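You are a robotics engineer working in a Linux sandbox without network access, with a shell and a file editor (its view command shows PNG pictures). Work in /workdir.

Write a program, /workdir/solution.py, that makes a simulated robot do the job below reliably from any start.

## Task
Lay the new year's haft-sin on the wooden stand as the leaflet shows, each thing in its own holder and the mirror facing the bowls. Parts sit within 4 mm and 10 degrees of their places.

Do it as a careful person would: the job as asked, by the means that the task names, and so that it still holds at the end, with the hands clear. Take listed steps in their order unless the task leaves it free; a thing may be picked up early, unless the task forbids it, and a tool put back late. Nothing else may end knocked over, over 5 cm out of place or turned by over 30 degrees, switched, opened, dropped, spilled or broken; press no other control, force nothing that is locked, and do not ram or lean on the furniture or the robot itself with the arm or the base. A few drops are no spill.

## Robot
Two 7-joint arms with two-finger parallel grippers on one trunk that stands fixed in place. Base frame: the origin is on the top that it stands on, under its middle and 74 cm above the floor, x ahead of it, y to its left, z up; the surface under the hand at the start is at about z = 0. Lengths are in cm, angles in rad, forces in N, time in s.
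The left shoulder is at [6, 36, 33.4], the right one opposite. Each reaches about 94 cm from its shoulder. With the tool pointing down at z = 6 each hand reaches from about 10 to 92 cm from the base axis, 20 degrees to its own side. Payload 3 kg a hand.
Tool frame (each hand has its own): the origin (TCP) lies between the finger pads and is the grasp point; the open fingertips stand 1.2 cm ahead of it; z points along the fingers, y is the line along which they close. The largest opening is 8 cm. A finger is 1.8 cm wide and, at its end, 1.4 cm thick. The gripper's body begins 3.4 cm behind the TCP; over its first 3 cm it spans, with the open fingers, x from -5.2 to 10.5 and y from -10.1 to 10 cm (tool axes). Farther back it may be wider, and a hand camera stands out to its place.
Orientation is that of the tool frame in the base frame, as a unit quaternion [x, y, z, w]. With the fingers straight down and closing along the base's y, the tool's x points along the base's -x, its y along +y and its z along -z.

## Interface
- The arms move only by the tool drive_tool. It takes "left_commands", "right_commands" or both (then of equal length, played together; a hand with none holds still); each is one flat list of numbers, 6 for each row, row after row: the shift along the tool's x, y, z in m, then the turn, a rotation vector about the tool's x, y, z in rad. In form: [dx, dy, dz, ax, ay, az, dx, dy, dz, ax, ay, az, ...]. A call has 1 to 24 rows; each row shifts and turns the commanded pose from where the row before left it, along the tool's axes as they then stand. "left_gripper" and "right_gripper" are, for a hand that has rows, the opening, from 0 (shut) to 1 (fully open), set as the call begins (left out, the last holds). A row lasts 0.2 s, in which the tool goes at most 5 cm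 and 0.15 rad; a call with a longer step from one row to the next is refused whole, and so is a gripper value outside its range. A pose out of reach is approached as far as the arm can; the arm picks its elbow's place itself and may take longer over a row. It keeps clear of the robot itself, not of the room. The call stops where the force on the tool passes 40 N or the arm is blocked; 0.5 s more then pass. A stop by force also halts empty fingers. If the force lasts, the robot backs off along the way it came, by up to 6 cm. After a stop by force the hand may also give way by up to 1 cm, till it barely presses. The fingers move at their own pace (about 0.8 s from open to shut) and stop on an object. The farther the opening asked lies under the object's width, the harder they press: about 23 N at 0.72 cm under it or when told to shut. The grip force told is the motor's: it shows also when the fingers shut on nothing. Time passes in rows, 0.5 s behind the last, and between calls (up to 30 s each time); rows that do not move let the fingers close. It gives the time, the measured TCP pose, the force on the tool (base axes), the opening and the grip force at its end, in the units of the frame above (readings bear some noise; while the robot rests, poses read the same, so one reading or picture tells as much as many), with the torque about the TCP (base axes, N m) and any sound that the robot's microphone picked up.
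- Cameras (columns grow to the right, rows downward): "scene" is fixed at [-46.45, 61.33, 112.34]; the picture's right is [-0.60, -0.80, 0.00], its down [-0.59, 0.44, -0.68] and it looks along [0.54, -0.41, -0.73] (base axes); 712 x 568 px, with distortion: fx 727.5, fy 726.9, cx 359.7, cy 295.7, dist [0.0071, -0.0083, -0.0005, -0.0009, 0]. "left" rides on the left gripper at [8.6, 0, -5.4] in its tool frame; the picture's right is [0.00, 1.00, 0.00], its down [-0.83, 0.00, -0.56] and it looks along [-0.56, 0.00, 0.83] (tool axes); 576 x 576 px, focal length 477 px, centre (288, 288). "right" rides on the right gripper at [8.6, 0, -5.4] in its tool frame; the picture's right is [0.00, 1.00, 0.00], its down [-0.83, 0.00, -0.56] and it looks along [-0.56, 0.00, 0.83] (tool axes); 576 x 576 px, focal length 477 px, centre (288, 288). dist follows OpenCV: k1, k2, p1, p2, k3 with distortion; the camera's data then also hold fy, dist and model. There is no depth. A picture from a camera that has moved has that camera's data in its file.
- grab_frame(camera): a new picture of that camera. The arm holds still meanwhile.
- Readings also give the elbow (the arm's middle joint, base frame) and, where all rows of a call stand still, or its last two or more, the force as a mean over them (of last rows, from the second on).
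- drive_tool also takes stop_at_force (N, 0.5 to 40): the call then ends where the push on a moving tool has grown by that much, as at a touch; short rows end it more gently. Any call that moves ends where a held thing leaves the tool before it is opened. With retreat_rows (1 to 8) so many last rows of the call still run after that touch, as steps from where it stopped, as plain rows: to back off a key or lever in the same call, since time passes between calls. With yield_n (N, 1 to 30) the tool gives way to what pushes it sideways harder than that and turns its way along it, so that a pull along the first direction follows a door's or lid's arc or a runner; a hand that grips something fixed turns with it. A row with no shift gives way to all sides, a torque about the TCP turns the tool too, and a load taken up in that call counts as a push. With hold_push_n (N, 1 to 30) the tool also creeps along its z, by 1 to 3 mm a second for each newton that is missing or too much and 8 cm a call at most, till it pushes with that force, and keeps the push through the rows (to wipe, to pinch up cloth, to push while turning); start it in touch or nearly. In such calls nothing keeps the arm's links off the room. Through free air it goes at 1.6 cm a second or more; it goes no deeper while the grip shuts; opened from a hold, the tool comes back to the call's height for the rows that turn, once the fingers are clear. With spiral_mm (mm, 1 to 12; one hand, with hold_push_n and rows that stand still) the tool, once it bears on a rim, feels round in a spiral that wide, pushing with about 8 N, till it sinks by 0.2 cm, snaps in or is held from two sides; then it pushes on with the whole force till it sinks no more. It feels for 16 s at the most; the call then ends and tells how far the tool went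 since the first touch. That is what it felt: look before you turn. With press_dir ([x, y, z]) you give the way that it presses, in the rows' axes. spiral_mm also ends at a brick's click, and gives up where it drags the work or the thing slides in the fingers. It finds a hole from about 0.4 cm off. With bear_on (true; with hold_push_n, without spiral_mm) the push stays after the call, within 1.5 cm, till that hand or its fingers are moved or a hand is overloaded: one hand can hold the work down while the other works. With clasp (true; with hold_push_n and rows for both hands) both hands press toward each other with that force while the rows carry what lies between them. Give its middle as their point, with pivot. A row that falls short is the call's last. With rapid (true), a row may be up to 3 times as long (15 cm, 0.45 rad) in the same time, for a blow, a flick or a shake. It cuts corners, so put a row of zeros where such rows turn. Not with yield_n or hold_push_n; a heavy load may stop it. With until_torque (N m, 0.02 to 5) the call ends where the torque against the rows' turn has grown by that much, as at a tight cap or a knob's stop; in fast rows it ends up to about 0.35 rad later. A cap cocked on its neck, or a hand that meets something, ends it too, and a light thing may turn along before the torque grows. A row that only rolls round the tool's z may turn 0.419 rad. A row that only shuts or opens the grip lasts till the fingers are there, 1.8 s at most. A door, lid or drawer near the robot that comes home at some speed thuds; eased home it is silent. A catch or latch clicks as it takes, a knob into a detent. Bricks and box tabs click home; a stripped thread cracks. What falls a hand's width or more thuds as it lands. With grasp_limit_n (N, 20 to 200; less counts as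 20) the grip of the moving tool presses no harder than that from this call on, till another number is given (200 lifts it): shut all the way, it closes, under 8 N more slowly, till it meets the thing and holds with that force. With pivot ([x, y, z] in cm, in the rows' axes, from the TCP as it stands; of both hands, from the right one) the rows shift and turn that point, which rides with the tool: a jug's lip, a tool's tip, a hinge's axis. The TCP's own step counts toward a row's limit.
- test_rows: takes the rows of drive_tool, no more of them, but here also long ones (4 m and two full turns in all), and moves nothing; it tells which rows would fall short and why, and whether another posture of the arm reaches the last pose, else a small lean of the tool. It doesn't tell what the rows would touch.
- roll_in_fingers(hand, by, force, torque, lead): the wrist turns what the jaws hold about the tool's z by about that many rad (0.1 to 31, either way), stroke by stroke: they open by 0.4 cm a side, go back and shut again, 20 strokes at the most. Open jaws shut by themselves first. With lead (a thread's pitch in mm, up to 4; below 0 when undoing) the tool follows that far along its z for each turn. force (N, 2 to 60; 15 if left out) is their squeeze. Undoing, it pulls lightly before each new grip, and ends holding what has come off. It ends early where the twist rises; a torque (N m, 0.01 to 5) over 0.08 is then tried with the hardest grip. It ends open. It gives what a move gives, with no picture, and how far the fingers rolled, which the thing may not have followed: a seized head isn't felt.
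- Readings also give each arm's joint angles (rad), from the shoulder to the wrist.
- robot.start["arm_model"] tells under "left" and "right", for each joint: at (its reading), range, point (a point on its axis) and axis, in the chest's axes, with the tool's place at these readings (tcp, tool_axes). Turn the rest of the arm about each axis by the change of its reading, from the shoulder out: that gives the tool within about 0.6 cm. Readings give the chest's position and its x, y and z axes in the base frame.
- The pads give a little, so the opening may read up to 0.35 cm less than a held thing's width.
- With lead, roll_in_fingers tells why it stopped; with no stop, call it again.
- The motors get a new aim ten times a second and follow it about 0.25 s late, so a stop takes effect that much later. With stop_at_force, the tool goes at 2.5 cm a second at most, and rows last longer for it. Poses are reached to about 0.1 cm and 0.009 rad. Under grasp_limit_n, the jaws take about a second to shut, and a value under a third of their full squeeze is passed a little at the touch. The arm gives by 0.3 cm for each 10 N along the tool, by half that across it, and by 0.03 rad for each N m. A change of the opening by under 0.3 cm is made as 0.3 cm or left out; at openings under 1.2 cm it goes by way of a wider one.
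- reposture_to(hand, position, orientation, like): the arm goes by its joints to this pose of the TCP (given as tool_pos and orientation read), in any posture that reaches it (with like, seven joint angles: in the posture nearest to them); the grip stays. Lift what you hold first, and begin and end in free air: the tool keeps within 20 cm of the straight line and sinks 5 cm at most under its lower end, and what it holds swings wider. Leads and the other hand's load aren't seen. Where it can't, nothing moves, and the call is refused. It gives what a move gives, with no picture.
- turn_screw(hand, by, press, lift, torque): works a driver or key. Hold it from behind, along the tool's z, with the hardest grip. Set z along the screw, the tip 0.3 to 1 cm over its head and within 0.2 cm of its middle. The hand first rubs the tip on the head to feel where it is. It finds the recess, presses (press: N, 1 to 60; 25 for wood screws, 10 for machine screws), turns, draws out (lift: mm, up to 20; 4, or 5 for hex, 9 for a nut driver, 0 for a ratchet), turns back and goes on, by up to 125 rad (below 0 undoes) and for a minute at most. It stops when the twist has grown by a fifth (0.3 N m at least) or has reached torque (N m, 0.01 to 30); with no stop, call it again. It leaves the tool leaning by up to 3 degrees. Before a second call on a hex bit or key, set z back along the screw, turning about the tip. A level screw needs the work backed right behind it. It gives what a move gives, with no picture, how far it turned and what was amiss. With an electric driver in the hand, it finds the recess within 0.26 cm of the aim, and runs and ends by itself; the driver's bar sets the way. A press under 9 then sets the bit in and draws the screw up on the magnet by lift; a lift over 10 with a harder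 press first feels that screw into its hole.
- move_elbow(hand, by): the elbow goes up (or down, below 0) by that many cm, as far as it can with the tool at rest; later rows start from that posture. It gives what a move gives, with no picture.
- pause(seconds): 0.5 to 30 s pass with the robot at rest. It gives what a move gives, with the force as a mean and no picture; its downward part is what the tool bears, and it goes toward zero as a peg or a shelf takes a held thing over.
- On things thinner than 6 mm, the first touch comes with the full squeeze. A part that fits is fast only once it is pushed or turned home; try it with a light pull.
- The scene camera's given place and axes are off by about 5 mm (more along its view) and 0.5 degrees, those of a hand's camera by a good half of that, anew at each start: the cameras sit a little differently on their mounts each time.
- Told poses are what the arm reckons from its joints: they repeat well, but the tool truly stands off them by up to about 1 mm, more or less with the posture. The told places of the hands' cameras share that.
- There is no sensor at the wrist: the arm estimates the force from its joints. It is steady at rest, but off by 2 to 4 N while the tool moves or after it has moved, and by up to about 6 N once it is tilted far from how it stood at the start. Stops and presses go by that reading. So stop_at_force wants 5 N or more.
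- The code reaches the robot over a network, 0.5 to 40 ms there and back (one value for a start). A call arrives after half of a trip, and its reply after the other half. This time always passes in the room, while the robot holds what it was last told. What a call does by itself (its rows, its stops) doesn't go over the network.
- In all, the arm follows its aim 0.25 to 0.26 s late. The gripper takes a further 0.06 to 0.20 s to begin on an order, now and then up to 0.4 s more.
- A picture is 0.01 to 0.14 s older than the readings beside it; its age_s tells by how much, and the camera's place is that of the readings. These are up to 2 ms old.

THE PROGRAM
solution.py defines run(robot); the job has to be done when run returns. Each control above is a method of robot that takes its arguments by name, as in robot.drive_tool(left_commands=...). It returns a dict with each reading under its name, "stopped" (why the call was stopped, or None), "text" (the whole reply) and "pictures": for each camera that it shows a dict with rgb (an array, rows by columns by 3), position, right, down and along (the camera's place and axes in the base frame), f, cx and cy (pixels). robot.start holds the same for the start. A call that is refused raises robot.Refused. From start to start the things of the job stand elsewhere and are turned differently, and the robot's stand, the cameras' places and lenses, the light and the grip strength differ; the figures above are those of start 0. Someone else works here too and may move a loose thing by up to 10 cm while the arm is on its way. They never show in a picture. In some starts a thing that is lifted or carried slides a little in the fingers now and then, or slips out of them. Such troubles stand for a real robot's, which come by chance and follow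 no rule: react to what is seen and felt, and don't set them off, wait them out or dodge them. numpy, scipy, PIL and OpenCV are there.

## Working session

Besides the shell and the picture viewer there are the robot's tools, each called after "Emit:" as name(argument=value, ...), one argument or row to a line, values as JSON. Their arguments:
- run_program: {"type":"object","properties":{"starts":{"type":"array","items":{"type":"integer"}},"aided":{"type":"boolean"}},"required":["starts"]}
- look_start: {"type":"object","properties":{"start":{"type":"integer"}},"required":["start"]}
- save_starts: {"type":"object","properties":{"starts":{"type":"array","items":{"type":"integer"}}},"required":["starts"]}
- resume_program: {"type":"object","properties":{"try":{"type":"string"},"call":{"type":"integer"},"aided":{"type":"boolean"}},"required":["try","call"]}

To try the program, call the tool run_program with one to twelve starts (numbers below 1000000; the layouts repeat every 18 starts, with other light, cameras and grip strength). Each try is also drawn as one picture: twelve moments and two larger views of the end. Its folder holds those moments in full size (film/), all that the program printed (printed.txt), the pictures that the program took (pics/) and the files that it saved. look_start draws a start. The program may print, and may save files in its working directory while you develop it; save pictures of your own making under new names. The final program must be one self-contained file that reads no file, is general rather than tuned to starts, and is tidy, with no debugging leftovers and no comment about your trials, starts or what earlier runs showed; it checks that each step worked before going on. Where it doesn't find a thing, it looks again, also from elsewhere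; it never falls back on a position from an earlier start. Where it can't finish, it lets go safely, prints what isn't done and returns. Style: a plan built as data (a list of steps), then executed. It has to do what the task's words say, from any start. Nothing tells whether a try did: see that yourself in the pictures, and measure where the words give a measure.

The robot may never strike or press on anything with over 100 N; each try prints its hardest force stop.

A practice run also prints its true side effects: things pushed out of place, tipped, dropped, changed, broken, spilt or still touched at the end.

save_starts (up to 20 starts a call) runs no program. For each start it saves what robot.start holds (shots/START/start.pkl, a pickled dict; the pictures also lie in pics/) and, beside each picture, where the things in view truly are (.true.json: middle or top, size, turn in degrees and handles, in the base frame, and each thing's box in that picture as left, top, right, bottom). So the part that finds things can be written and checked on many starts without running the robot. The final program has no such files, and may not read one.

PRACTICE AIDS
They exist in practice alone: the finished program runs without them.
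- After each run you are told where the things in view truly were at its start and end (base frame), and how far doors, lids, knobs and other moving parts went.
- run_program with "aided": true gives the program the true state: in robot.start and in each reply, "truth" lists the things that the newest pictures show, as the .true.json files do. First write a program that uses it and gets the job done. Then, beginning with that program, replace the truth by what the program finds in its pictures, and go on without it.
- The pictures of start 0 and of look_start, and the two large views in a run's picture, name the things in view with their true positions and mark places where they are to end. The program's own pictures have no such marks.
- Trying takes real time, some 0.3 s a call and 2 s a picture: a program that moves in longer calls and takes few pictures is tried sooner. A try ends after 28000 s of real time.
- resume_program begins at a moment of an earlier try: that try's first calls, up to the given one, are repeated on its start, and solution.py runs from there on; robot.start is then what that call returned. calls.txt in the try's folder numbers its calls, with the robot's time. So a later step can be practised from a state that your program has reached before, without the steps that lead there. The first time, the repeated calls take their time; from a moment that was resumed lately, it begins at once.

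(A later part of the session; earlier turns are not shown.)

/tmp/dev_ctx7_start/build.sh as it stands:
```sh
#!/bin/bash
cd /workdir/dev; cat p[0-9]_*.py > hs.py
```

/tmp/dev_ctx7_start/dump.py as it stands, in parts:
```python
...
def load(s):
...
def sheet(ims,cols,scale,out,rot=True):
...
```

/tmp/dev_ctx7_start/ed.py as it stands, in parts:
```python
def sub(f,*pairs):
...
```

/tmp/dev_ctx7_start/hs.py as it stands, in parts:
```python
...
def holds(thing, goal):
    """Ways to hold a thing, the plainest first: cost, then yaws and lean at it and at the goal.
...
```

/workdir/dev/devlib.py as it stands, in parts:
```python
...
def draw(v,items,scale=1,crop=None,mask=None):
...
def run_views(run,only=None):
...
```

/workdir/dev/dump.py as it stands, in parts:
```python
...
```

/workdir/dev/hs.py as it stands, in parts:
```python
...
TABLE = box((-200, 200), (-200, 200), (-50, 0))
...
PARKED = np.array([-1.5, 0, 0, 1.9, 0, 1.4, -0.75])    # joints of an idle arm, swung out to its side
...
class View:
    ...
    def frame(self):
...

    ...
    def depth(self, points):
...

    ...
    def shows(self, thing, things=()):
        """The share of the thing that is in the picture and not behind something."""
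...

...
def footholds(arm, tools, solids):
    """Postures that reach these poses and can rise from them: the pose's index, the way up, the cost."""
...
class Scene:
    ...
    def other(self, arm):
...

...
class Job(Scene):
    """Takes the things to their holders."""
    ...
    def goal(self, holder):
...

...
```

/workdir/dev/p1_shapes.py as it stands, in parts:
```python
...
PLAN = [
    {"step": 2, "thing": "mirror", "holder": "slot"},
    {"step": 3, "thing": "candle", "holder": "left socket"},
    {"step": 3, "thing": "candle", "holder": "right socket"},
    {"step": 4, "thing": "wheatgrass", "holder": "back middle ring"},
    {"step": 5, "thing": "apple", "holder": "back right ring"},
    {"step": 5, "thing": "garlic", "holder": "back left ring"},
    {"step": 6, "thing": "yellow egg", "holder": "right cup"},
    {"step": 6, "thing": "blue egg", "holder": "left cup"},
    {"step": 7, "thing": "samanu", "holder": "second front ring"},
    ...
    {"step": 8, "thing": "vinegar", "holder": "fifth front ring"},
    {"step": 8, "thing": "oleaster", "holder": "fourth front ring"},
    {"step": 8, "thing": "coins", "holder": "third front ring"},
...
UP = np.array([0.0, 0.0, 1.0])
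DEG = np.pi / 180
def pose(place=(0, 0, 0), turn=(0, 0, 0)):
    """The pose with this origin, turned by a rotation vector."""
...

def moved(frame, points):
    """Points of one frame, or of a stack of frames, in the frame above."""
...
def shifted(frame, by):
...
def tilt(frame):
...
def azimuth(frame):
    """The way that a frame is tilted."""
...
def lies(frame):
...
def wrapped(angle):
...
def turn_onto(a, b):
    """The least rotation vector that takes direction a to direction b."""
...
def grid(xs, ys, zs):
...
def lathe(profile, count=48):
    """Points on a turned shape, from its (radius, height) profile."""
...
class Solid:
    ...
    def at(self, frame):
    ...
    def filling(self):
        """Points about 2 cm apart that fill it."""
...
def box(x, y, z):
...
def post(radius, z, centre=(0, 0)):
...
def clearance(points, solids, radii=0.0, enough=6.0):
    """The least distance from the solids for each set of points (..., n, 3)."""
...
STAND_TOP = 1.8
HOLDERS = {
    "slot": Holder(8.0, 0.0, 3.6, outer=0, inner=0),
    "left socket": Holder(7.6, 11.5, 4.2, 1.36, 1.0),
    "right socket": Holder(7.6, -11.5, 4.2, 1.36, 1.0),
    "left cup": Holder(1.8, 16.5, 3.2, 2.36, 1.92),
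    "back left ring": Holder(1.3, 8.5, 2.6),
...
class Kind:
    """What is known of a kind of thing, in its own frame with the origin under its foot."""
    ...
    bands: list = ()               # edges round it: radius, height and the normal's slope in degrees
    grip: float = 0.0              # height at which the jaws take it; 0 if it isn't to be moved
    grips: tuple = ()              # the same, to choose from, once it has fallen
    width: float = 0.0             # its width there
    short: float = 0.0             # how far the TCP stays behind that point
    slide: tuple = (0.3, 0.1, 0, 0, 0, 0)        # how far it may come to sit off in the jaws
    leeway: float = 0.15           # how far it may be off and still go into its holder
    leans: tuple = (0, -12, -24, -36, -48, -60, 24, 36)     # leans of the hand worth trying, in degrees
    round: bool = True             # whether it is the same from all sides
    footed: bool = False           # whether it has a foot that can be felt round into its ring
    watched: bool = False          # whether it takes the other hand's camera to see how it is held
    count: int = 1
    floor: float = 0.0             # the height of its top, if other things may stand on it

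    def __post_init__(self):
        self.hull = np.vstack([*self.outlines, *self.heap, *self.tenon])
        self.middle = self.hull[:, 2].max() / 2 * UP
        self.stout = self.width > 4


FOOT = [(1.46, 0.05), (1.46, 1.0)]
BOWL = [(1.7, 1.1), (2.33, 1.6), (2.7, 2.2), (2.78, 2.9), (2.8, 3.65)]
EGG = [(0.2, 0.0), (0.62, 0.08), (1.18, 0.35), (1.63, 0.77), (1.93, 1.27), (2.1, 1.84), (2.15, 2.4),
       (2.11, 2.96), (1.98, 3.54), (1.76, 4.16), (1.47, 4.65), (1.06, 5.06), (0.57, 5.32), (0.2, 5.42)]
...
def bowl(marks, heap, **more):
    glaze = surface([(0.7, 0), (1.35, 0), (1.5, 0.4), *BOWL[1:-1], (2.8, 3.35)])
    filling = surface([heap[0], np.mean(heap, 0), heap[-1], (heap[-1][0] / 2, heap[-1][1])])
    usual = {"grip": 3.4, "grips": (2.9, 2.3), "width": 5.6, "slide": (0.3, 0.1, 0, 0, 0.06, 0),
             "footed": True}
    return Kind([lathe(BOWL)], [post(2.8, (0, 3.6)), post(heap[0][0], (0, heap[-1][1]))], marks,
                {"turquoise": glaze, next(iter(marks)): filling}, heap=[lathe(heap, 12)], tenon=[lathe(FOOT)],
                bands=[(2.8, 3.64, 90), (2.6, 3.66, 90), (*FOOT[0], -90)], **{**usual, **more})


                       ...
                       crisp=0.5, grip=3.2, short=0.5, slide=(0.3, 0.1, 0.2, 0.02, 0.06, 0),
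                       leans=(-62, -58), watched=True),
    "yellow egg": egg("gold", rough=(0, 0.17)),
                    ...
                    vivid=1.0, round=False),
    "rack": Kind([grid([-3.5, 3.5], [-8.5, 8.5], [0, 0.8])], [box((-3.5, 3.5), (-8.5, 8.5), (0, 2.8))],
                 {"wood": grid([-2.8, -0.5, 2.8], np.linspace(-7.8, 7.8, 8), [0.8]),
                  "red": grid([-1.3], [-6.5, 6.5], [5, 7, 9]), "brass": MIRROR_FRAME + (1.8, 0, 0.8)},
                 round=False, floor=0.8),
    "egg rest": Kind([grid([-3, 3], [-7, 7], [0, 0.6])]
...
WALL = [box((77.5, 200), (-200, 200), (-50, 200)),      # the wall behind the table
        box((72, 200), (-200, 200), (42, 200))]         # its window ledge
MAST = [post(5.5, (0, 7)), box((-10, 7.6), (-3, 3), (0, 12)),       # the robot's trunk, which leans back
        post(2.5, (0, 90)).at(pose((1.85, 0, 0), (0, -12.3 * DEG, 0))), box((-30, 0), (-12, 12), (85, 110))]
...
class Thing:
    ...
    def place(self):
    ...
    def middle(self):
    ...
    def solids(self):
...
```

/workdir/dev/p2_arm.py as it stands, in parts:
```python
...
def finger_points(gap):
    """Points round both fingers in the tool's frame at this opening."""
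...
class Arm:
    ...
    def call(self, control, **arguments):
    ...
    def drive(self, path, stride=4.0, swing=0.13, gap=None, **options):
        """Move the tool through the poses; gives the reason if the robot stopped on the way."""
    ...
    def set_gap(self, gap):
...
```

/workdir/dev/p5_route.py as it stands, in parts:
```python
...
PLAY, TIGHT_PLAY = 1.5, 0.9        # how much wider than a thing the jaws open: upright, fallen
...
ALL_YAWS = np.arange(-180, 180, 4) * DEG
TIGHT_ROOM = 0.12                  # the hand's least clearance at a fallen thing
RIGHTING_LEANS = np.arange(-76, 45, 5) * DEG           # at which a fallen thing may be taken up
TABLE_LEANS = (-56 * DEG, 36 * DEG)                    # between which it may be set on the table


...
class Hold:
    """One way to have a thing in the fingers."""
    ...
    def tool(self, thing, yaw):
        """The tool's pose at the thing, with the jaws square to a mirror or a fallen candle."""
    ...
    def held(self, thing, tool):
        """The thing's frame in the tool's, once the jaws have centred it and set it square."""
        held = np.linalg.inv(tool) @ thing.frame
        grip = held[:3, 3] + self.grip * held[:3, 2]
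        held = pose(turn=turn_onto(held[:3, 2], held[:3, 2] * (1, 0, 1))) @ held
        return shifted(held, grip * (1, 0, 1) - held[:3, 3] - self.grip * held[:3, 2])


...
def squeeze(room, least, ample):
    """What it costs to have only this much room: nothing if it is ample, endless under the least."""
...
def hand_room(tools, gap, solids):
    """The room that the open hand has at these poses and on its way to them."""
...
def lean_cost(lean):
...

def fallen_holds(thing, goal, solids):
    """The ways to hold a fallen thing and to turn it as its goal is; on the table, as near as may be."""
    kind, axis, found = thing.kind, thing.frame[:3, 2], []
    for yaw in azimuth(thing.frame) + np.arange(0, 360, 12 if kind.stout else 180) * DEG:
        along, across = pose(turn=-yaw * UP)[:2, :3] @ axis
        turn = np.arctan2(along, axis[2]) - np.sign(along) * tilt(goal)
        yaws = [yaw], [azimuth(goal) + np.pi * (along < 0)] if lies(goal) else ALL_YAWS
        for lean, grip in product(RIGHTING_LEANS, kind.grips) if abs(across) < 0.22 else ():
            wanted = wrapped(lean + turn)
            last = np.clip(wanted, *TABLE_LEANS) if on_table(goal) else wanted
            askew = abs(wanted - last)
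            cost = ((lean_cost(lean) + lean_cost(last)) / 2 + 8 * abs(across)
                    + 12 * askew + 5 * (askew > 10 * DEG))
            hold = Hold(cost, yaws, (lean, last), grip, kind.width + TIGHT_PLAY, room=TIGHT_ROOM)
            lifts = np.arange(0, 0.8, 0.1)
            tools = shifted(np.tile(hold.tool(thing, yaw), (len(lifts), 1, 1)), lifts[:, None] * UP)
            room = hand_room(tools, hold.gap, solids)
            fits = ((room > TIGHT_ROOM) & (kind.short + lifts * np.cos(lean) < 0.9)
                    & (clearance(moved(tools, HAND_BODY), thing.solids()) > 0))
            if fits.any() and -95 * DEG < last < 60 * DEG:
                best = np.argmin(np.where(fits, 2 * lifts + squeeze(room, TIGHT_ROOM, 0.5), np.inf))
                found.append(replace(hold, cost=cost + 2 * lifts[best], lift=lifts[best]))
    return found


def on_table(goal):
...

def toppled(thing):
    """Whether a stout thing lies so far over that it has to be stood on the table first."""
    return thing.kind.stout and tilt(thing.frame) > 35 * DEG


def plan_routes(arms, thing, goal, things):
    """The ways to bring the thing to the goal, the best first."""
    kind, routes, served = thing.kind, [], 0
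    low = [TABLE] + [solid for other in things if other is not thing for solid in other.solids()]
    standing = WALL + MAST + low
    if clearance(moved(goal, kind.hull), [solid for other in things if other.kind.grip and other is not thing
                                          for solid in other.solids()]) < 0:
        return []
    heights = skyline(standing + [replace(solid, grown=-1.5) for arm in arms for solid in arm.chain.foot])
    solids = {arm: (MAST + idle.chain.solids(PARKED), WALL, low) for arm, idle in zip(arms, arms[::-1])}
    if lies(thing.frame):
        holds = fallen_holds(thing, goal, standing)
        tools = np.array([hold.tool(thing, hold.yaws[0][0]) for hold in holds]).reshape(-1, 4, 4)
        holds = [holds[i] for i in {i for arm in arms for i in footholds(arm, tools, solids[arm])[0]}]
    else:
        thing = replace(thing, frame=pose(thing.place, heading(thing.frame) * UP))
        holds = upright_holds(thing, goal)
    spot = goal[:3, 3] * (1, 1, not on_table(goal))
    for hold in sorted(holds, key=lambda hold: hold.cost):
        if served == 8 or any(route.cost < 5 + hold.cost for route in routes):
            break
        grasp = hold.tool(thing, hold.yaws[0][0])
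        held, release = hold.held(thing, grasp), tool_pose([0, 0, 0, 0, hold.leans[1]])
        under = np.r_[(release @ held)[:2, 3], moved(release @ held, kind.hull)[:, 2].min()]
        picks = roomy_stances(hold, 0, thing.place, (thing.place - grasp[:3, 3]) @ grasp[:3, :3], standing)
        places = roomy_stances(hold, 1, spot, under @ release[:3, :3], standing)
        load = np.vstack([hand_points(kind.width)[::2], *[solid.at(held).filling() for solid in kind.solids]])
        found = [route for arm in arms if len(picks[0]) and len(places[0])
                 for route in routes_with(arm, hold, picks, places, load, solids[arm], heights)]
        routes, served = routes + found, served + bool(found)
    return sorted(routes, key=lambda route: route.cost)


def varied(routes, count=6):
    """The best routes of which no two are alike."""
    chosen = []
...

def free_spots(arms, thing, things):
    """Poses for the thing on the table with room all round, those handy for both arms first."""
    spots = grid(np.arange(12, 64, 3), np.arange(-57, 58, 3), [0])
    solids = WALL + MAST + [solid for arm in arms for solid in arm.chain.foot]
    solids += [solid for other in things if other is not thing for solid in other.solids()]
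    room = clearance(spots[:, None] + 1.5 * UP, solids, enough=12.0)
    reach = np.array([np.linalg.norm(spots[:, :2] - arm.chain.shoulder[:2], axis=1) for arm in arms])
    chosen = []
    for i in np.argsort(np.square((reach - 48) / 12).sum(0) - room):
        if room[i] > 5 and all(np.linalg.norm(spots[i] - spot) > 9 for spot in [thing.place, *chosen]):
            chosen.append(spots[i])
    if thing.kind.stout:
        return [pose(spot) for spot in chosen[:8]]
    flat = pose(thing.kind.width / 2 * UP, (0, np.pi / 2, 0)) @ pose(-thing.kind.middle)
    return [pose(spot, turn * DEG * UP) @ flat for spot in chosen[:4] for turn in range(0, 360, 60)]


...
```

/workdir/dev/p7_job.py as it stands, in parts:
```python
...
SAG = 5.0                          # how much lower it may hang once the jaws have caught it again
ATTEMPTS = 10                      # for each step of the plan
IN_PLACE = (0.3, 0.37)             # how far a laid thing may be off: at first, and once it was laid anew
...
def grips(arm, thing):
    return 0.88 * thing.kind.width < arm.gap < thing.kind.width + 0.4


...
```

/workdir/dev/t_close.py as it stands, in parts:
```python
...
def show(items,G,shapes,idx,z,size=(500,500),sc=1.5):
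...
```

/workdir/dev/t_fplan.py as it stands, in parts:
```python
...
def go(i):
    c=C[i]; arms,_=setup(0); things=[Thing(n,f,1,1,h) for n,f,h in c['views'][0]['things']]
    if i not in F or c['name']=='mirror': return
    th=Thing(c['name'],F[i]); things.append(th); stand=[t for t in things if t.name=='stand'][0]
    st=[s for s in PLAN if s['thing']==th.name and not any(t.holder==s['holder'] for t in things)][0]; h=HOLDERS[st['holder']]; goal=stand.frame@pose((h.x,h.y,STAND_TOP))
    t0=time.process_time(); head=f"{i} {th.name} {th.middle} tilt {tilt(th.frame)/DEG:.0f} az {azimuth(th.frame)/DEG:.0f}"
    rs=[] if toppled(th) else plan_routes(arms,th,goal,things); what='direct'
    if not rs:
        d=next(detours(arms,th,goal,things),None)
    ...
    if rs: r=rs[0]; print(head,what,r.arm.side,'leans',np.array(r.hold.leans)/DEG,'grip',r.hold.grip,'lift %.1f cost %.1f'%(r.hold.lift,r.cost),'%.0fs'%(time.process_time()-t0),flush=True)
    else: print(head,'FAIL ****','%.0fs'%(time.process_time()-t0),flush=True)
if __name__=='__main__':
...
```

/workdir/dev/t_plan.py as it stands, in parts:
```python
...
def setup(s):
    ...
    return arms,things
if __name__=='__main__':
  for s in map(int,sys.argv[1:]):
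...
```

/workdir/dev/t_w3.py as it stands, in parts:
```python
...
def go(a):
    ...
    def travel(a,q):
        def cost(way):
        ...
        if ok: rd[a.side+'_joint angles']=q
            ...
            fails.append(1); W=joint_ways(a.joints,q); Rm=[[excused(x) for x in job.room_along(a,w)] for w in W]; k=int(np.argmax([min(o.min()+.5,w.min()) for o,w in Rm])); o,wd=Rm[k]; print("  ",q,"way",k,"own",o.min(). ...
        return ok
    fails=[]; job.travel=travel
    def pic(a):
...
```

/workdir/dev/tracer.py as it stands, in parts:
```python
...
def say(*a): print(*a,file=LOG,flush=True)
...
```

```bash
cd /workdir/dev && python - <<'E'
from ed import sub
sub('p1_shapes.py',
'''    round: bool = True             # whether it is the same from all sides
''','''    steady: float = 0.0            # the tilt in degrees from which it settles upright on the table
    round: bool = True             # whether it is the same from all sides
''',
'''        self.stout = self.width > 4
''','''        self.stout = self.width > 4
        self.ball = self.stout and not self.footed      # stays at any tilt in the jaws and in its ring

    def lowest(self, frame):
        return moved(frame, self.hull)[:, 2].min()
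''',
'''             "footed": True}''','''             "steady": 25, "footed": True}''',
'''leans=(-62, -58), watched=True)''','''leans=(-62, -58), steady=12, watched=True)''')

sub('p5_route.py',
'''TABLE_LEANS = (-56 * DEG, 36 * DEG)                    # between which it may be set on the table
''','''SETTING_LEANS = (-56 * DEG, 36 * DEG)                  # between which it may be set down askew
SQUARE, OBLIQUE = 0.22, 0.55       # sines of how far the jaws may be off square to it: to turn it, to shift it
''',
'''        """The thing's frame in the tool's, once the jaws have centred it and set it square."""''',
'''        """The thing's frame in the tool's, once the jaws have centred it and, if they can, set it square."""''',
'''        held = pose(turn=turn_onto(held[:3, 2], held[:3, 2] * (1, 0, 1))) @ held
''','''        if not thing.kind.ball:
            held = pose(turn=turn_onto(held[:3, 2], held[:3, 2] * (1, 0, 1))) @ held
''')
s=open('p5_route.py').read()
a=s.index('def fallen_holds'); b=s.index('def plan_routes')
s=s[:a]+'''def toppled(thing):
    """Whether a stout thing lies so far over that it has to be stood up before it is laid."""
    return thing.kind.stout and tilt(thing.frame) > 35 * DEG


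def allowed_askew(thing, goal):
    """How far short of its goal's tilt a fallen thing may be let go, and be nearer to standing for it."""
    if lies(goal) or not toppled(thing):
        return 0.0
    if thing.kind.ball:
        return tilt(thing.frame) - 30 * DEG
    return 85 * DEG if tilt(thing.frame) > 110 * DEG else thing.kind.steady * DEG


def fallen_holds(thing, goal, solids):
    """The ways to hold a fallen thing and to turn it as its goal is, or nearly so."""
    kind, axis, found = thing.kind, thing.frame[:3, 2], []
    slack = allowed_askew(thing, goal)
    slant = SQUARE if not lies(goal) else 1.0 if kind.ball else OBLIQUE
    for side in np.arange(0, 360, 12 if kind.stout else 180) * DEG:
        yaw = azimuth(thing.frame) + side
        along, across = pose(turn=-yaw * UP)[:2, :3] @ axis
        turn = np.arctan2(along, axis[2]) * (1 - tilt(goal) / tilt(thing.frame))
        yaws = [yaw], [azimuth(goal) + side] if lies(goal) else ALL_YAWS
        width = np.ptp(kind.hull @ (across, 0, np.sqrt(1 - across ** 2))[::-1]) if kind.ball else kind.width
        for lean, grip in product(RIGHTING_LEANS, kind.grips) if abs(across) <= slant else ():
            wanted = wrapped(lean + turn)
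            last = np.clip(wanted, *SETTING_LEANS) if slack else wanted
            askew = abs(wanted - last)
            if askew > slack or not -95 * DEG < last < 60 * DEG:
                continue
            cost = ((lean_cost(lean) + lean_cost(last)) / 2 + 8 * abs(across)
                    + 12 * askew + 5 * (askew > 10 * DEG) * kind.footed)
            hold = Hold(cost, yaws, (lean, last), grip, width + TIGHT_PLAY, room=TIGHT_ROOM)
            lifts = np.arange(0, 0.8, 0.1)
            tools = shifted(np.tile(hold.tool(thing, yaw), (len(lifts), 1, 1)), lifts[:, None] * UP)
            room = hand_room(tools, hold.gap, solids)
            fits = ((room > TIGHT_ROOM) & (kind.short + lifts * np.cos(lean) < 0.9)
                    & (clearance(moved(tools, finger_points(kind.width)), solids) > 0)
                    & (clearance(moved(tools, HAND_BODY), thing.solids()) > 0))
            if fits.any():
                best = np.argmin(np.where(fits, 2 * lifts + squeeze(room, TIGHT_ROOM, 0.5), np.inf))
                found.append(replace(hold, cost=cost + 2 * lifts[best], lift=lifts[best]))
    return found


'''+s[b:]
open('p5_route.py','w').write(s)
sub('p5_route.py',
'''    spot = goal[:3, 3] * (1, 1, not on_table(goal))
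''','''    spot = np.r_[replace(thing, frame=goal).middle[:2], kind.lowest(goal)]
''',
'''        under = np.r_[(release @ held)[:2, 3], moved(release @ held, kind.hull)[:, 2].min()]
''','''        under = np.r_[replace(thing, frame=release @ held).middle[:2], kind.lowest(release @ held)]
''')
s=open('p5_route.py').read()
print(s[s.index('def free_spots'):][-300:])
E
python - <<'E'
import pickle
L=pickle.load(open('/workdir/dev/lay.pkl','rb'))
print([len(L[s]) for s in range(18)])
E
```

```text
=spot)
            if misses < 4 and (mover is thing and toppled(thing)
                               or can_go_on(after if mover is thing else thing, [*without, after])):
                if plan_routes(arms, mover, spot, things):
                    yield mover, spot
                misses += 1



[17, 17, 17, 17, 16, 16, 17, 17, 17, 16, 17, 17, 16, 16, 15, 16, 16, 15]
```

```bash
cd /workdir/dev && python - <<'E'
from ed import sub
sub('p1_shapes.py','self.ball = self.stout and not self.footed      # stays at any tilt in the jaws and in its ring',
 'self.cradled = self.stout and not self.footed      # stays at any tilt in the jaws and in its ring')
s=open('p5_route.py').read().replace('kind.ball','kind.cradled'); open('p5_route.py','w').write(s)
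sub('p5_route.py',
'''        width = np.ptp(kind.hull @ (across, 0, np.sqrt(1 - across ** 2))[::-1]) if kind.cradled else kind.width
        for lean, grip in product(RIGHTING_LEANS, kind.grips) if abs(across) <= slant else ():
''','''        width = np.ptp(kind.hull @ (np.sqrt(1 - across ** 2), 0, across)) if kind.cradled else kind.width
        for lean, grip in product(leans, kind.grips) if abs(across) <= slant else ():
''',
'''    slant = SQUARE if not lies(goal) else 1.0 if kind.cradled else OBLIQUE
''','''    slant, leans = SQUARE, RIGHTING_LEANS
    if lies(goal) and kind.stout:
        slant, leans = 1.0 if kind.cradled else OBLIQUE, SHIFTING_LEANS
''',
'''SETTING_LEANS =''','''SHIFTING_LEANS = np.arange(-50, 31, 10) * DEG          # the same, to shift it as it lies
SETTING_LEANS =''',
'''    spot = np.r_[replace(thing, frame=goal).middle[:2], kind.lowest(goal)]
''','',
'''        under = np.r_[replace(thing, frame=release @ held).middle[:2], kind.lowest(release @ held)]
''','''        spot, under = (np.r_[(frame @ pose(hold.grip * UP))[:2, 3], kind.lowest(frame)]
                       for frame in (goal, release @ held))
''')
s=open('p5_route.py').read()
a=s.index('    if thing.kind.stout:\n        return [pose(spot) for spot in chosen[:8]]')
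s=s[:a]+'''    return chosen[:8]


def next_goals(arms, thing, goal, things):
    """Where a thing may go next on its way to the goal: a toppled bowl is stood on the table first."""
    if toppled(thing) and thing.kind.footed:
        return [pose(spot) for spot in free_spots(arms, thing, things)]
    return [goal]


def asides(arms, thing, things):
    """Poses for a thing on free spots: upright, or else lying, with its top towards the robot first."""
    spots = free_spots(arms, thing, things)
    if thing.kind.stout and not toppled(thing):
        return [pose(spot) for spot in spots]
    lying = pose(turn=(0, tilt(thing.frame) if thing.kind.stout else np.pi / 2, 0)) @ pose(-thing.kind.middle)
    lying = shifted(lying, -thing.kind.lowest(lying) * UP)
    return [pose(spot, turn * DEG * UP) @ lying for turn in (180, 120, 240, 60, 300) for spot in spots[:4]]


def detours(arms, thing, goal, things):
    """Moves, of the thing or of one in its way, that bring it nearer to a route to the goal."""
    def can_go_on(thing, things, shifting):
        goals = next_goals(arms, thing, goal, things)[:2]
        goals += asides(arms, thing, things)[:10:3] if shifting and lies(thing.frame) else []
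        return any(plan_routes(arms, thing, one, things) for one in goals)

    def remoteness(other):
        apart = min(np.linalg.norm(other.middle - place) for place in (thing.middle, goal[:3, 3]))
        return apart + 15 * bool(other.holder)

    for spot in next_goals(arms, thing, goal, things) if toppled(thing) else ():
        if plan_routes(arms, thing, spot, things):
            yield thing, spot
    movers = [other for other in things if other.kind.stout or other.kind.grip and lies(other.frame)]
    for mover in sorted(movers, key=remoteness)[:5]:
        without, misses = [other for other in things if other is not mover], 0
        for spot in asides(arms, mover, things) if mover is thing or can_go_on(thing, without, True) else ():
            after = replace(mover, frame=spot)
            if misses < 8 and can_go_on(after if mover is thing else thing, [*without, after], mover is not thing):
                if plan_routes(arms, mover, spot, things):
                    yield mover, spot
                misses += 1


'''
s=s.replace('"""Poses for the thing on the table with room all round, those handy for both arms first."""','"""Places on the table with room all round for the thing, those handy for both arms first."""')
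open('p5_route.py','w').write(s)
sub('p7_job.py','ATTEMPTS = 10 ','ATTEMPTS = 14 ',
'''    return 0.88 * thing.kind.width < arm.gap < thing.kind.width + 0.4
''','''    widest = thing.kind.width + (1.3 if thing.kind.cradled and lies(thing.frame) else 0.4)
    return 0.88 * thing.kind.width < arm.gap < widest
''')
E
./build.sh
cat > t_mc.py <<'E'
# Monte Carlo of the planner on fallen things: t_mc.py first last
from t_plan import *
from multiprocessing import Pool
REST={'wheatgrass':[93],'apple':[68,120,180],'yellow egg':[99],'blue egg':[99],'candle':[90],'garlic':[60,135],'vinegar':[60,180],'sumac':[60,157],'oleaster':[60,152],'samanu':[60,170],'coins':[60,165]}
STEPS=[1,2,3,3,3,4,5,6,6,7,7,8,9,10,11,12]
def lying(kind,xy,t,az,z=0):
    F=pose((*xy,0),az*UP)@pose(turn=(0,t*DEG,0))@pose(-kind.middle); return shifted(F,(z-kind.lowest(F))*UP)
def case(n):
    rng=np.random.default_rng(n); s=n%18; arms,things=setup(s); stand=[t for t in things if t.name=='stand'][0]; k=STEPS[rng.integers(len(STEPS))]
    for i,step in enumerate(PLAN[:k+1]):
        c=[t for t in things if t.name==step['thing'] and not t.holder]
        h=HOLDERS[step['holder']]; goal=stand.frame@pose((h.x,h.y,STAND_TOP))
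        if not c:
            if i==k: return None
            continue
        th=min(c,key=lambda t:np.linalg.norm(t.place-goal[:3,3]))
        if i<k: th.frame=goal; th.holder=step['holder']
    sol=WALL+MAST+[x for a in arms for x in a.chain.foot]+[x for t in things if t is not th for x in t.solids()]
    for _ in range(200):
        a=rng.uniform(0,7); F=lying(th.kind,th.place[:2]+12*np.sqrt(rng.random())*np.array([np.cos(a),np.sin(a)]),rng.choice(REST[th.name]),rng.uniform(0,7))
        if clearance(moved(F,th.kind.hull),sol)>0.05 and abs(F[1,3])<70: break
    th.frame=F; return arms,things,th,goal
def go(n):
    c=case(n)
    if not c: return
    arms,things,th,goal=c; t0=time.process_time(); out=[f"{n} {th.name} {th.middle[:2].round(0)} t{tilt(th.frame)/DEG:.0f} az{azimuth(th.frame)/DEG:.0f}:"]; ok=False
    for move in range(7):
        rs=[] if toppled(th) else plan_routes(arms,th,goal,things)
        if rs: ok=True; out.append(f'lay{np.array(rs[0].hold.leans).round(2)/DEG//1}'); break
        d=next(detours(arms,th,goal,things),None)
        if not d: break
        m,spot=d; r=plan_routes(arms,m,spot,things)[0]; m.holder=None
        F=r.release@r.hold.held(m,r.hold.tool(m,r.carry[0,3])); t=tilt(F)/DEG; mid=replace(m,frame=F).middle
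        out.append(f'{"" if m is th else m.name}>{mid[:2].round(0)}{"~" if lies(spot) else ""}({r.hold.leans[0]/DEG:.0f},{r.hold.leans[1]/DEG:.0f})t{t:.0f}')
        if spot is goal or lies(spot): m.frame=F
        elif t<=max(m.kind.steady+8,3): m.frame=pose((*F[:2,3],0))
        else: m.frame=lying(m.kind,mid[:2],REST[m.name][0],azimuth(F))
    print(*out,'ok' if ok else 'FAIL ****','%.0fs'%(time.process_time()-t0),flush=True)
if __name__=='__main__':
    a=sys.argv[1:]; ns=range(int(a[0]),int(a[1])) if a[0]!='-' else map(int,a[1:])
    with Pool(2) as p: p.map(go,ns,1)
E
export OMP_NUM_THREADS=1 OPENBLAS_NUM_THREADS=1; timeout 560 python t_mc.py 0 60 > mc1.txt; cat mc1.txt
```

```text
1 yellow egg [ 49. -52.] t99 az132: >[57.  9.]~(0,0)t99 >[ 35. -26.](9,-56)t34 lay[-26.   7.] ok 38s
2 vinegar [ 26. -27.] t60 az37: >[57.  9.](-51,9)t0 lay[0. 0.] ok 9s
3 sumac [ 18. -13.] t60 az-127: >[ 30. -12.](9,-51)t0 lay[-37. -37.] ok 11s
4 samanu [23. 37.] t170 az70: >[57. 12.](-56,36)t79 >[51.  6.](4,-56)t0 lay[-13. -13.] ok 27s
5 blue egg [ 51. -52.] t99 az41: >[35. 11.](-6,36)t58 >[35. 11.](4,-53)t10 lay[0. 0.] ok 12s
6 yellow egg [ 16. -29.] t99 az150: >[54. 27.]~(30,30)t99 >[35. -6.](14,-56)t29 lay[ -2. -30.] ok 47s
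7 coins [ 33. -35.] t165 az90: >[54. 12.](34,-56)t75 >[ 12. -12.](14,-46)t0 lay[0. 0.] ok 23s
8 samanu [30. 30.] t60 az-44: >[57. -0.](-56,4)t0 lay[0. 0.] ok 6s
9 garlic [47. 10.] t135 az-48: >[ 21. -21.](29,-56)t51 >[54.  9.](-36,23)t0 lay[-13. -13.] ok 32s
10 sumac [ 18. -13.] t157 az60: >[57.  0.](24,-56)t77 >[54. -9.](4,-56)t0 lay[-13. -13.] ok 19s
11 wheatgrass [36. 17.] t93 az-111: >[57. -5.]~(0,0)t93 >[36.  9.](34,-56)t3 lay[-62. -62.] ok 15s
12 blue egg [ 33. -24.] t99 az72: >[35. 16.](4,-56)t39 >[35. 16.](-11,-49)t8 lay[0. 0.] ok 18s
13 oleaster [37. 37.] t152 az115: >[57. 15.]~(-10,-10)t177 >[ 12. -15.](-66,36)t81 >[57. 15.](-1,-56)t5 lay[-13. -13.] ok 51s
15 oleaster [17. 10.] t152 az18: >[57. -0.](34,-56)t62 >[57. 12.](-1,-56)t5 lay[-13. -13.] ok 18s
16 yellow egg [ 47. -43.] t99 az140: >[ 35. -16.](-41,36)t22 lay[ -2. -22.] ok 14s
17 samanu [33. 27.] t170 az148: >[63. -3.]~(0,0)t170 >[36. 21.](34,-56)t81 >[12. 15.](4,-56)t0 lay[0. 0.] ok 67s
18 oleaster [55. 29.] t60 az33: >[54. 15.](4,-56)t0 lay[-13. -13.] ok 5s
19 blue egg [ 55. -15.] t99 az24: >[35.  6.](-16,-56)t60 >[35.  6.](4,-56)t0 lay[0. 0.] ok 12s
20 oleaster [19. 40.] t60 az-150: >[ 27. -24.]~(-50,-50)t59 >[57.  9.](-1,-56)t4 lay[-13. -13.] ok 58s
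21 wheatgrass [63. 39.] t93 az36: >[33. -9.]~(0,0)t93 >[ 12. -12.](-46,36)t11 lay[-58. -58.] ok 17s
22 sumac [ 30. -15.] t60 az-98: >[57. 12.](24,-36)t0 lay[0. 0.] ok 13s
23 candle [39. 26.] t90 az26: lay[  9. -81.] ok 3s
```

```bash
cd /workdir/dev && export OMP_NUM_THREADS=1 OPENBLAS_NUM_THREADS=1; cat > t_mc1.py <<'E'
from t_mc import *
import hs
for n in map(int,sys.argv[1:]):
    c=case(n)
    if not c: print(n,None); continue
    arms,things,th,goal=c; print(n,th.name,th.middle,tilt(th.frame)/DEG,azimuth(th.frame)/DEG,[(t.name,t.place[:2].round(0).tolist()) for t in things if t is not th and np.linalg.norm(t.place-th.place)<(25 if t.kind.grip else 35)])
    low=[TABLE]+[s for o in things if o is not th for s in o.solids()]; standing=WALL+MAST+low
    solids={arm:(MAST+idle.chain.solids(PARKED),WALL,low) for arm,idle in zip(arms,arms[::-1])}
    for g in [next_goals(arms,th,goal,things)[0],asides(arms,th,things)[0]]:
        t0=time.process_time(); holds=fallen_holds(th,g,standing); t1=time.process_time()
        tools=np.array([h.tool(th,h.yaws[0][0]) for h in holds]).reshape(-1,4,4)
        ok={i for arm in arms for i in footholds(arm,tools,solids[arm])[0]} if len(tools) else []; t2=time.process_time()
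        rs=plan_routes(arms,th,g,things)
        print('  holds',len(holds),'reach',len(ok),'routes',len(rs),'%.1f %.1f %.1f'%(t1-t0,t2-t1,time.process_time()-t2),[(round(holds[i].yaws[0][0]/DEG),round(holds[i].leans[0]/DEG)) for i in list(ok)[:10]])
E
timeout 500 python t_mc1.py 0 14 24 25
```

```text
0 vinegar [11.44  9.01  1.83] 180.0 6.628746327806321 [('sumac', [28.0, 26.0]), ('samanu', [27.0, 18.0]), ('wheatgrass', [34.0, 10.0]), ('apple', [34.0, 2.0]), ('stand', [33.0, 10.0])]
  holds 0 reach 0 routes 0 3.9 0.0 3.8 []
  holds 117 reach 91 routes 2 5.2 0.5 8.7 [(7, -50), (7, -40), (7, -30), (7, -20), (7, -10), (19, -50), (19, -40), (19, -30), (19, -20), (19, -10)]
14 None
24 garlic [ 4.12 -9.47  2.66] 59.99999999999999 -156.8980141230938 [('sumac', [24.0, -18.0]), ('blue egg', [11.0, 1.0]), ('stand', [33.0, 10.0])]
  holds 0 reach 0 routes 0 1.1 0.0 1.2 []
  holds 10 reach 0 routes 0 1.7 0.1 1.8 []
25 yellow egg [ 51.09 -21.82   2.12] 99.0 90.55020447660928 [('sumac', [30.0, -22.0]), ('candle', [41.0, -6.0]), ('leaflet', [54.0, -20.0]), ('stand', [33.0, 5.0]), ('egg rest', [43.0, -26.0])]
  holds 0 reach 0 routes 0 1.2 0.0 1.2 []
  holds 18 reach 18 routes 0 3.0 0.1 3.9 [(163, -40), (163, -30), (175, -40), (175, -30), (187, -40), (187, -30), (343, 0), (343, 10), (343, 20), (343, 30)]
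```

```bash
cd /workdir/dev && export OMP_NUM_THREADS=1 OPENBLAS_NUM_THREADS=1; python - <<'E'
from ed import sub
sub('p5_route.py','return 85 * DEG if tilt(thing.frame) > 110 * DEG else thing.kind.steady * DEG','return 100 * DEG if tilt(thing.frame) > 120 * DEG else thing.kind.steady * DEG')
sub('t_mc.py','''    for move in range(7):
''','''    import signal
    def alarm(*a): raise TimeoutError
    signal.signal(signal.SIGALRM,alarm); signal.alarm(240)
    try: ok=chain(arms,things,th,goal,out)
    except TimeoutError: out.append('TIMEOUT')
    signal.alarm(0)
    print(*out,'ok' if ok else 'FAIL ****','%.0fs'%(time.process_time()-t0),flush=True)
def chain(arms,things,th,goal,out):
    ok=False
    for move in range(7):
''','''    print(*out,'ok' if ok else 'FAIL ****','%.0fs'%(time.process_time()-t0),flush=True)
if __name__''','''    return ok
if __name__''')
E
./build.sh; cat > t_mc2.py <<'E'
from t_mc import *
import hs
n=int(sys.argv[1]); arms,things,th,goal=case(n)
def spy(name,show):
    f=getattr(hs,name)
    def g(*a,**k):
        r=f(*a,**k); show(r,*a); return r
    setattr(hs,name,g)
spy('roomy_stances',lambda r,h,e,*a:print('roomy',e,len(r[0]),end='; '))
spy('footholds',lambda r,*a:print('foot',len(r[0]),end='; '))
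spy('carries',lambda r,*a:print('carry z',r[:,0,2].min().round(1),end='; '))
for g in asides(arms,th,things)[:int(sys.argv[2])]: print('\n',g[:3,3],azimuth(g)/DEG,len(plan_routes(arms,th,g,things)))
E
python t_mc2.py 25 2 | cut -c1-900; nohup python t_mc.py 24 200 > mc2.txt 2>&1 &
```

```text
foot 19; foot 22; roomy 0 1; roomy 1 1; foot 1; foot 1; carry z 19.3; foot 1; foot 0; roomy 0 1; roomy 1 1; foot 1; foot 1; carry z 19.4; foot 1; foot 0; roomy 0 1; roomy 1 1; foot 1; foot 0; foot 1; foot 0; roomy 0 1; roomy 1 1; foot 1; foot 0; foot 1; foot 0; roomy 0 1; roomy 1 1; foot 1; foot 1; carry z 19.0; foot 2; foot 0; roomy 0 1; roomy 1 1; foot 1; foot 1; carry z 19.7; foot 2; foot 0; roomy 0 1; roomy 1 0; roomy 0 1; roomy 1 0; roomy 0 1; roomy 1 0; roomy 0 1; roomy 1 0; roomy 0 1; roomy 1 1; foot 1; foot 0; foot 2; foot 0; roomy 0 1; roomy 1 0; roomy 0 1; roomy 1 0; roomy 0 1; roomy 1 1; foot 1; foot 1; carry z 17.6; foot 0; roomy 0 1; roomy 1 0; roomy 0 1; roomy 1 0; roomy 0 1; roomy 1 0; roomy 0 1; roomy 1 0; 
 [56.68 12.    2.55] 180.0 0
foot 19; foot 22; roomy 0 1; roomy 1 1; foot 1; foot 1; carry z 19.4; foot 1; foot 1; carry z 19.4; roomy 0 1; roomy 1 1; foot 1; foot 2; carry z 19.4; foot 1; foot 1; carry z 19.4; roomy 0 1; roomy 1 1; foot 1; foot 1; carry z 19.3; foot 1; foot 1; carry z 19.3; roomy 0 1; roomy 1 1; foot 1; foot 1; carry z 19.0; foot 1; foot 1; carry z 19.0; 
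 [59.68 21.    2.55] 180.0 9
```

```bash
sleep 570; cd /workdir/dev; wc -l mc2.txt; grep FAIL mc2.txt
```

```text
38 mc2.txt
24 garlic [ 4. -9.] t60 az-157: FAIL **** 132s
30 candle [51. 28.] t90 az-122: FAIL **** 90s
```

```bash
sleep 575; cd /workdir/dev; wc -l mc2.txt
```

```text
86 mc2.txt
```

```bash
sleep 575; cd /workdir/dev; wc -l mc2.txt
```

```text
125 mc2.txt
```

```bash
sleep 575; cd /workdir/dev; wc -l mc2.txt; grep FAIL mc2.txt | cut -c1-250
```

```text
155 mc2.txt
24 garlic [ 4. -9.] t60 az-157: FAIL **** 132s
30 candle [51. 28.] t90 az-122: FAIL **** 90s
56 apple [37. 56.] t180 az-69: TIMEOUT FAIL **** 238s
77 candle [52. 28.] t90 az-43: FAIL **** 103s
120 apple [38. 45.] t180 az-98: TIMEOUT FAIL **** 238s
151 samanu [-3. 22.] t60 az-83: FAIL **** 131s
160 candle [37. 27.] t90 az106: FAIL **** 123s
```

```bash
cd /workdir/dev; export OMP_NUM_THREADS=1 OPENBLAS_NUM_THREADS=1; sleep 120; wc -l mc2.txt; grep FAIL mc2.txt | tail -3| cut -c1-200; awk '{n=gsub(/>/,">"); c[n]++} END{for(k in c) print k" moves:",c[k]}' mc2.txt; grep -E "(apple|garlic|sumac|egg|candle|coins|samanu|vinegar|oleaster|wheatgrass)>" mc2.txt | cut -c1-220; grep apple mc2.txt | cut -c1-200; timeout 400 python t_mc1.py 30 77 160 56 | cut -c1-330
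```

```text
173 mc2.txt
120 apple [38. 45.] t180 az-98: TIMEOUT FAIL **** 238s
151 samanu [-3. 22.] t60 az-83: FAIL **** 131s
160 candle [37. 27.] t90 az106: FAIL **** 123s
0 moves: 21
1 moves: 61
2 moves: 80
3 moves: 9
4 moves: 1
5 moves: 1
42 candle [26. 48.] t90 az-80: wheatgrass>[54. 15.](-58,-58)t0 >[12. 15.]~(-51,-51)t90 lay[ -2. -92.] ok 105s
147 candle [35. 44.] t90 az2: samanu>[ 12. -12.](-12,-12)t0 >[54. 24.]~(-11,-11)t90 lay[ 13. -77.] ok 151s
174 apple [43. 38.] t180 az165: >[34. -9.](19,-56)t105 >[15. -6.]~(-30,-30)t105 >[34. -9.](-6,-56)t55 >[34. -8.](-26,-56)t26 wheatgrass>[15. -6.](-58,-58)t0 lay[ -2. -27.] ok 224s
56 apple [37. 56.] t180 az-69: TIMEOUT FAIL **** 238s
98 apple [30. 21.] t68 az62: >[57. -0.]~(0,0)t68 >[ 35. -28.](-56,12)t11 lay[0. 0.] ok 59s
120 apple [38. 45.] t180 az-98: TIMEOUT FAIL **** 238s
144 apple [24. 54.] t180 az37: >[54. 15.]~(-20,-20)t180 >[34.  1.](34,-56)t90 >[34.  1.](-26,-56)t60 >[34.  1.](-26,-56)t30 lay[-26. -57.] ok 115s
172 apple [45. 31.] t68 az123: >[ 35. -19.](-56,12)t11 lay[0. 0.] ok 15s
174 apple [43. 38.] t180 az165: >[34. -9.](19,-56)t105 >[15. -6.]~(-30,-30)t105 >[34. -9.](-6,-56)t55 >[34. -8.](-26,-56)t26 wheatgrass>[15. -6.](-58,-58)t0 lay[ -2. -27.] ok 224s
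184 apple [34. 53.] t68 az-72: >[34.  2.](-41,27)t0 lay[0. 0.] ok 38s
30 candle [51.09 27.8   0.89] 90.0 -122.32454169074741 [('apple', [32.0, 43.0]), ('candle', [41.0, 12.0]), ('rack', [54.0, 21.0])]
  holds 0 reach 0 routes 0 0.9 0.0 0.9 []
  holds 0 reach 0 routes 0 1.7 0.0 1.8 []
77 candle [51.5  28.35  0.89] 90.0 -42.62376307967971 [('samanu', [37.0, 25.0]), ('wheatgrass', [26.0, 39.0]), ('apple', [35.0, 39.0]), ('candle', [53.0, 35.0]), ('rack', [50.0, 29.0])]
  holds 0 reach 0 routes 0 0.7 0.0 0.7 []
  holds 0 reach 0 routes 0 1.8 0.0 1.9 []
160 candle [36.98 26.74  0.89] 90.0 105.83549682262786 [('samanu', [24.0, 37.0]), ('oleaster', [21.0, 25.0]), ('apple', [52.0, 8.0]), ('mirror', [41.0, 0.0]), ('candle', [42.0, 39.0]), ('rack', [43.0, 32.0]), ('stand', [33.0, 0.0])]
  holds 0 reach 0 routes 0 0.8 0.0 0.9 []
  holds 0 reach 0 routes 0 2.4 0.0 2.5 []
56 apple [37.1  56.2   2.57] 180.0 -69.38265779532804 [('oleaster', [23.0, 40.0]), ('rack', [44.0, 45.0])]
  holds 488 reach 386 routes 4 3.7 1.4 111.8 [(-69, -36), (-69, -31), (-69, -26), (-69, -21), (-69, -16), (-69, -11), (-69, -6), (-69, -1), (-69, 4), (-69, 9)]
  holds 211 reach 174 routes 6 1.2 0.6 3.6 [(-69, -40), (-69, -30), (-69, -20), (-69, -10), (-69, 0), (-69, 10), (-69, 20), (-69, 30), (-57, -40), (-57, -30)]
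```

```bash
cd /workdir/dev; export OMP_NUM_THREADS=1 OPENBLAS_NUM_THREADS=1; cat > t_rack.py <<'E'
from devlib import *
V=run_views('034_start103'); out=[]
for i,v in enumerate(V):
    r=[t for t in v.things if t.name=='rack']
    if r and i>28 and v.shows(r[0])>.95 and v.depth(r[0].place)<48: out.append((v.depth(r[0].place),i,r[0]))
ims=[]
for d,i,r in sorted(out)[:4]:
    shapes=[grid([-3.5,3.5],[-8.5,8.5],[0,.8]),*[lathe([(1.4,.8),(1.4,2.8)])+(-1.3,y,0) for y in(-6.5,6.5)],grid([.6,3.0],[-3.9,3.9],[.8,2.8])]
    ims.append(draw(V[i],[(r.frame,shapes)],2,crop=520))
sheet(ims,2,1,'a.png'); print([(round(d),i) for d,i,r in sorted(out)[:4]])
E
python t_rack.py; ls -la a.png /workdir/dev/a.png
```

```text
[(38, 29)]
-rw-r--r-- 1 agent agent 213089 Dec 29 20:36 /workdir/dev/a.png
-rw-r--r-- 1 agent agent 213089 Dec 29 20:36 a.png
```

View /workdir/dev/a.png

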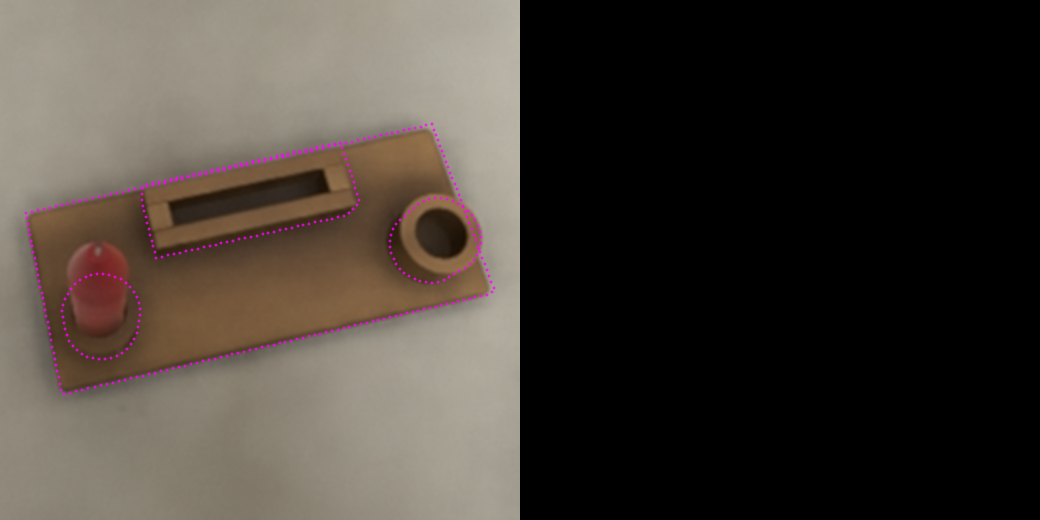

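```bash
cd /workdir/dev; export OMP_NUM_THREADS=1 OPENBLAS_NUM_THREADS=1; python - <<'E'
from ed import sub
sub('p1_shapes.py','''    "rack": Kind([grid([-3.5, 3.5], [-8.5, 8.5], [0, 0.8])], [box((-3.5, 3.5), (-8.5, 8.5), (0, 2.8))],
''','''    "rack": Kind([grid([-3.5, 3.5], [-8.5, 8.5], [0, 0.8])],
                 [box((-3.5, 3.5), (-8.5, 8.5), (0, 0.8)), box((0.5, 3.1), (-4, 4), (0, 2.8)),
                  *[post(1.55, (0, 2.8), (-1.3, y)) for y in (-6.5, 6.5)]],
''')
sub('t_mc.py',"if clearance(moved(F,th.kind.hull),sol)>0.05","if clearance(np.vstack([moved(F,th.kind.hull),*[x.at(F).filling()*.6+.4*replace(th,frame=F).middle for x in th.kind.solids]]),sol)>0.05")
E
./build.sh
cat > x_fall.py <<'E'
# practice: the normal job, but my own hand lets chosen things fall (once each), to exercise the recovery
import os,json,tracer,hs
from tracer import *
S=int(os.getcwd().split('start')[-1].split('_')[0]); rng=np.random.default_rng(S)
TODO=json.load(open('/workdir/dev/falls.json'))[str(S)]
opick=Job.pick
def pick(job,route,th):
    held=opick(job,route,th); arm=route.arm
    if th.name in TODO and not lies(th.frame):
        TODO.remove(th.name)
        up=shifted(arm.tool,(*rng.uniform(-.3,.3,2),rng.uniform(4,7)))
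        arm.drive([up],stride=1.5)
        turn=rng.choice([-1,1])*rng.uniform(.25,.5) if th.name!='wheatgrass' else rng.uniform(.35,.5)
        if th.name!='mirror': arm.drive([shifted(up,UP)@pose(turn=(0,turn,0))],swing=.1)
        else: arm.drive([shifted(up,(*rng.uniform(-.5,.5,2),0))])
        arm.drive([shifted(arm.tool,3*UP)],stride=1.5,gap=th.kind.width+1.5); arm.call('pause',seconds=1); arm.drive([shifted(arm.tool,8*UP)]); arm.set_gap(0)
        say('  TROUBLE OWN DROP',th.name,arm.tool[:3,3])
    return held
Job.pick=pick
def run(robot): tracer.run(robot)
E
cat > falls.json <<'E'
{"110":["candle","yellow egg","apple"],"111":["wheatgrass","blue egg","sumac"],"112":["candle","blue egg","garlic"],
 "113":["wheatgrass","yellow egg","apple"],"114":["candle","yellow egg","blue egg"],"115":["wheatgrass","apple","blue egg"]}
E
printf "import sys; sys.path.insert(0,'/workdir/dev')\nfrom x_fall import run\n" > ../solution.py; pgrep -f t_mc.py | wc -l; timeout 500 python t_mc.py - 30 77 160 42 147
```

```text
0
77 candle [51. 16.] t90 az52: lay[  4. -86.] ok 5s
160 candle [37. 27.] t90 az106: lay[  4. -86.] ok 2s
30 candle [51. 28.] t90 az-122: FAIL **** 90s
147 candle [35. 44.] t90 az2: lay[ 24. -66.] ok 3s
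42 candle [26. 48.] t90 az-80: wheatgrass>[54. 15.](-58,-58)t0 >[12. 15.]~(-51,-51)t90 lay[ -2. -92.] ok 100s
```

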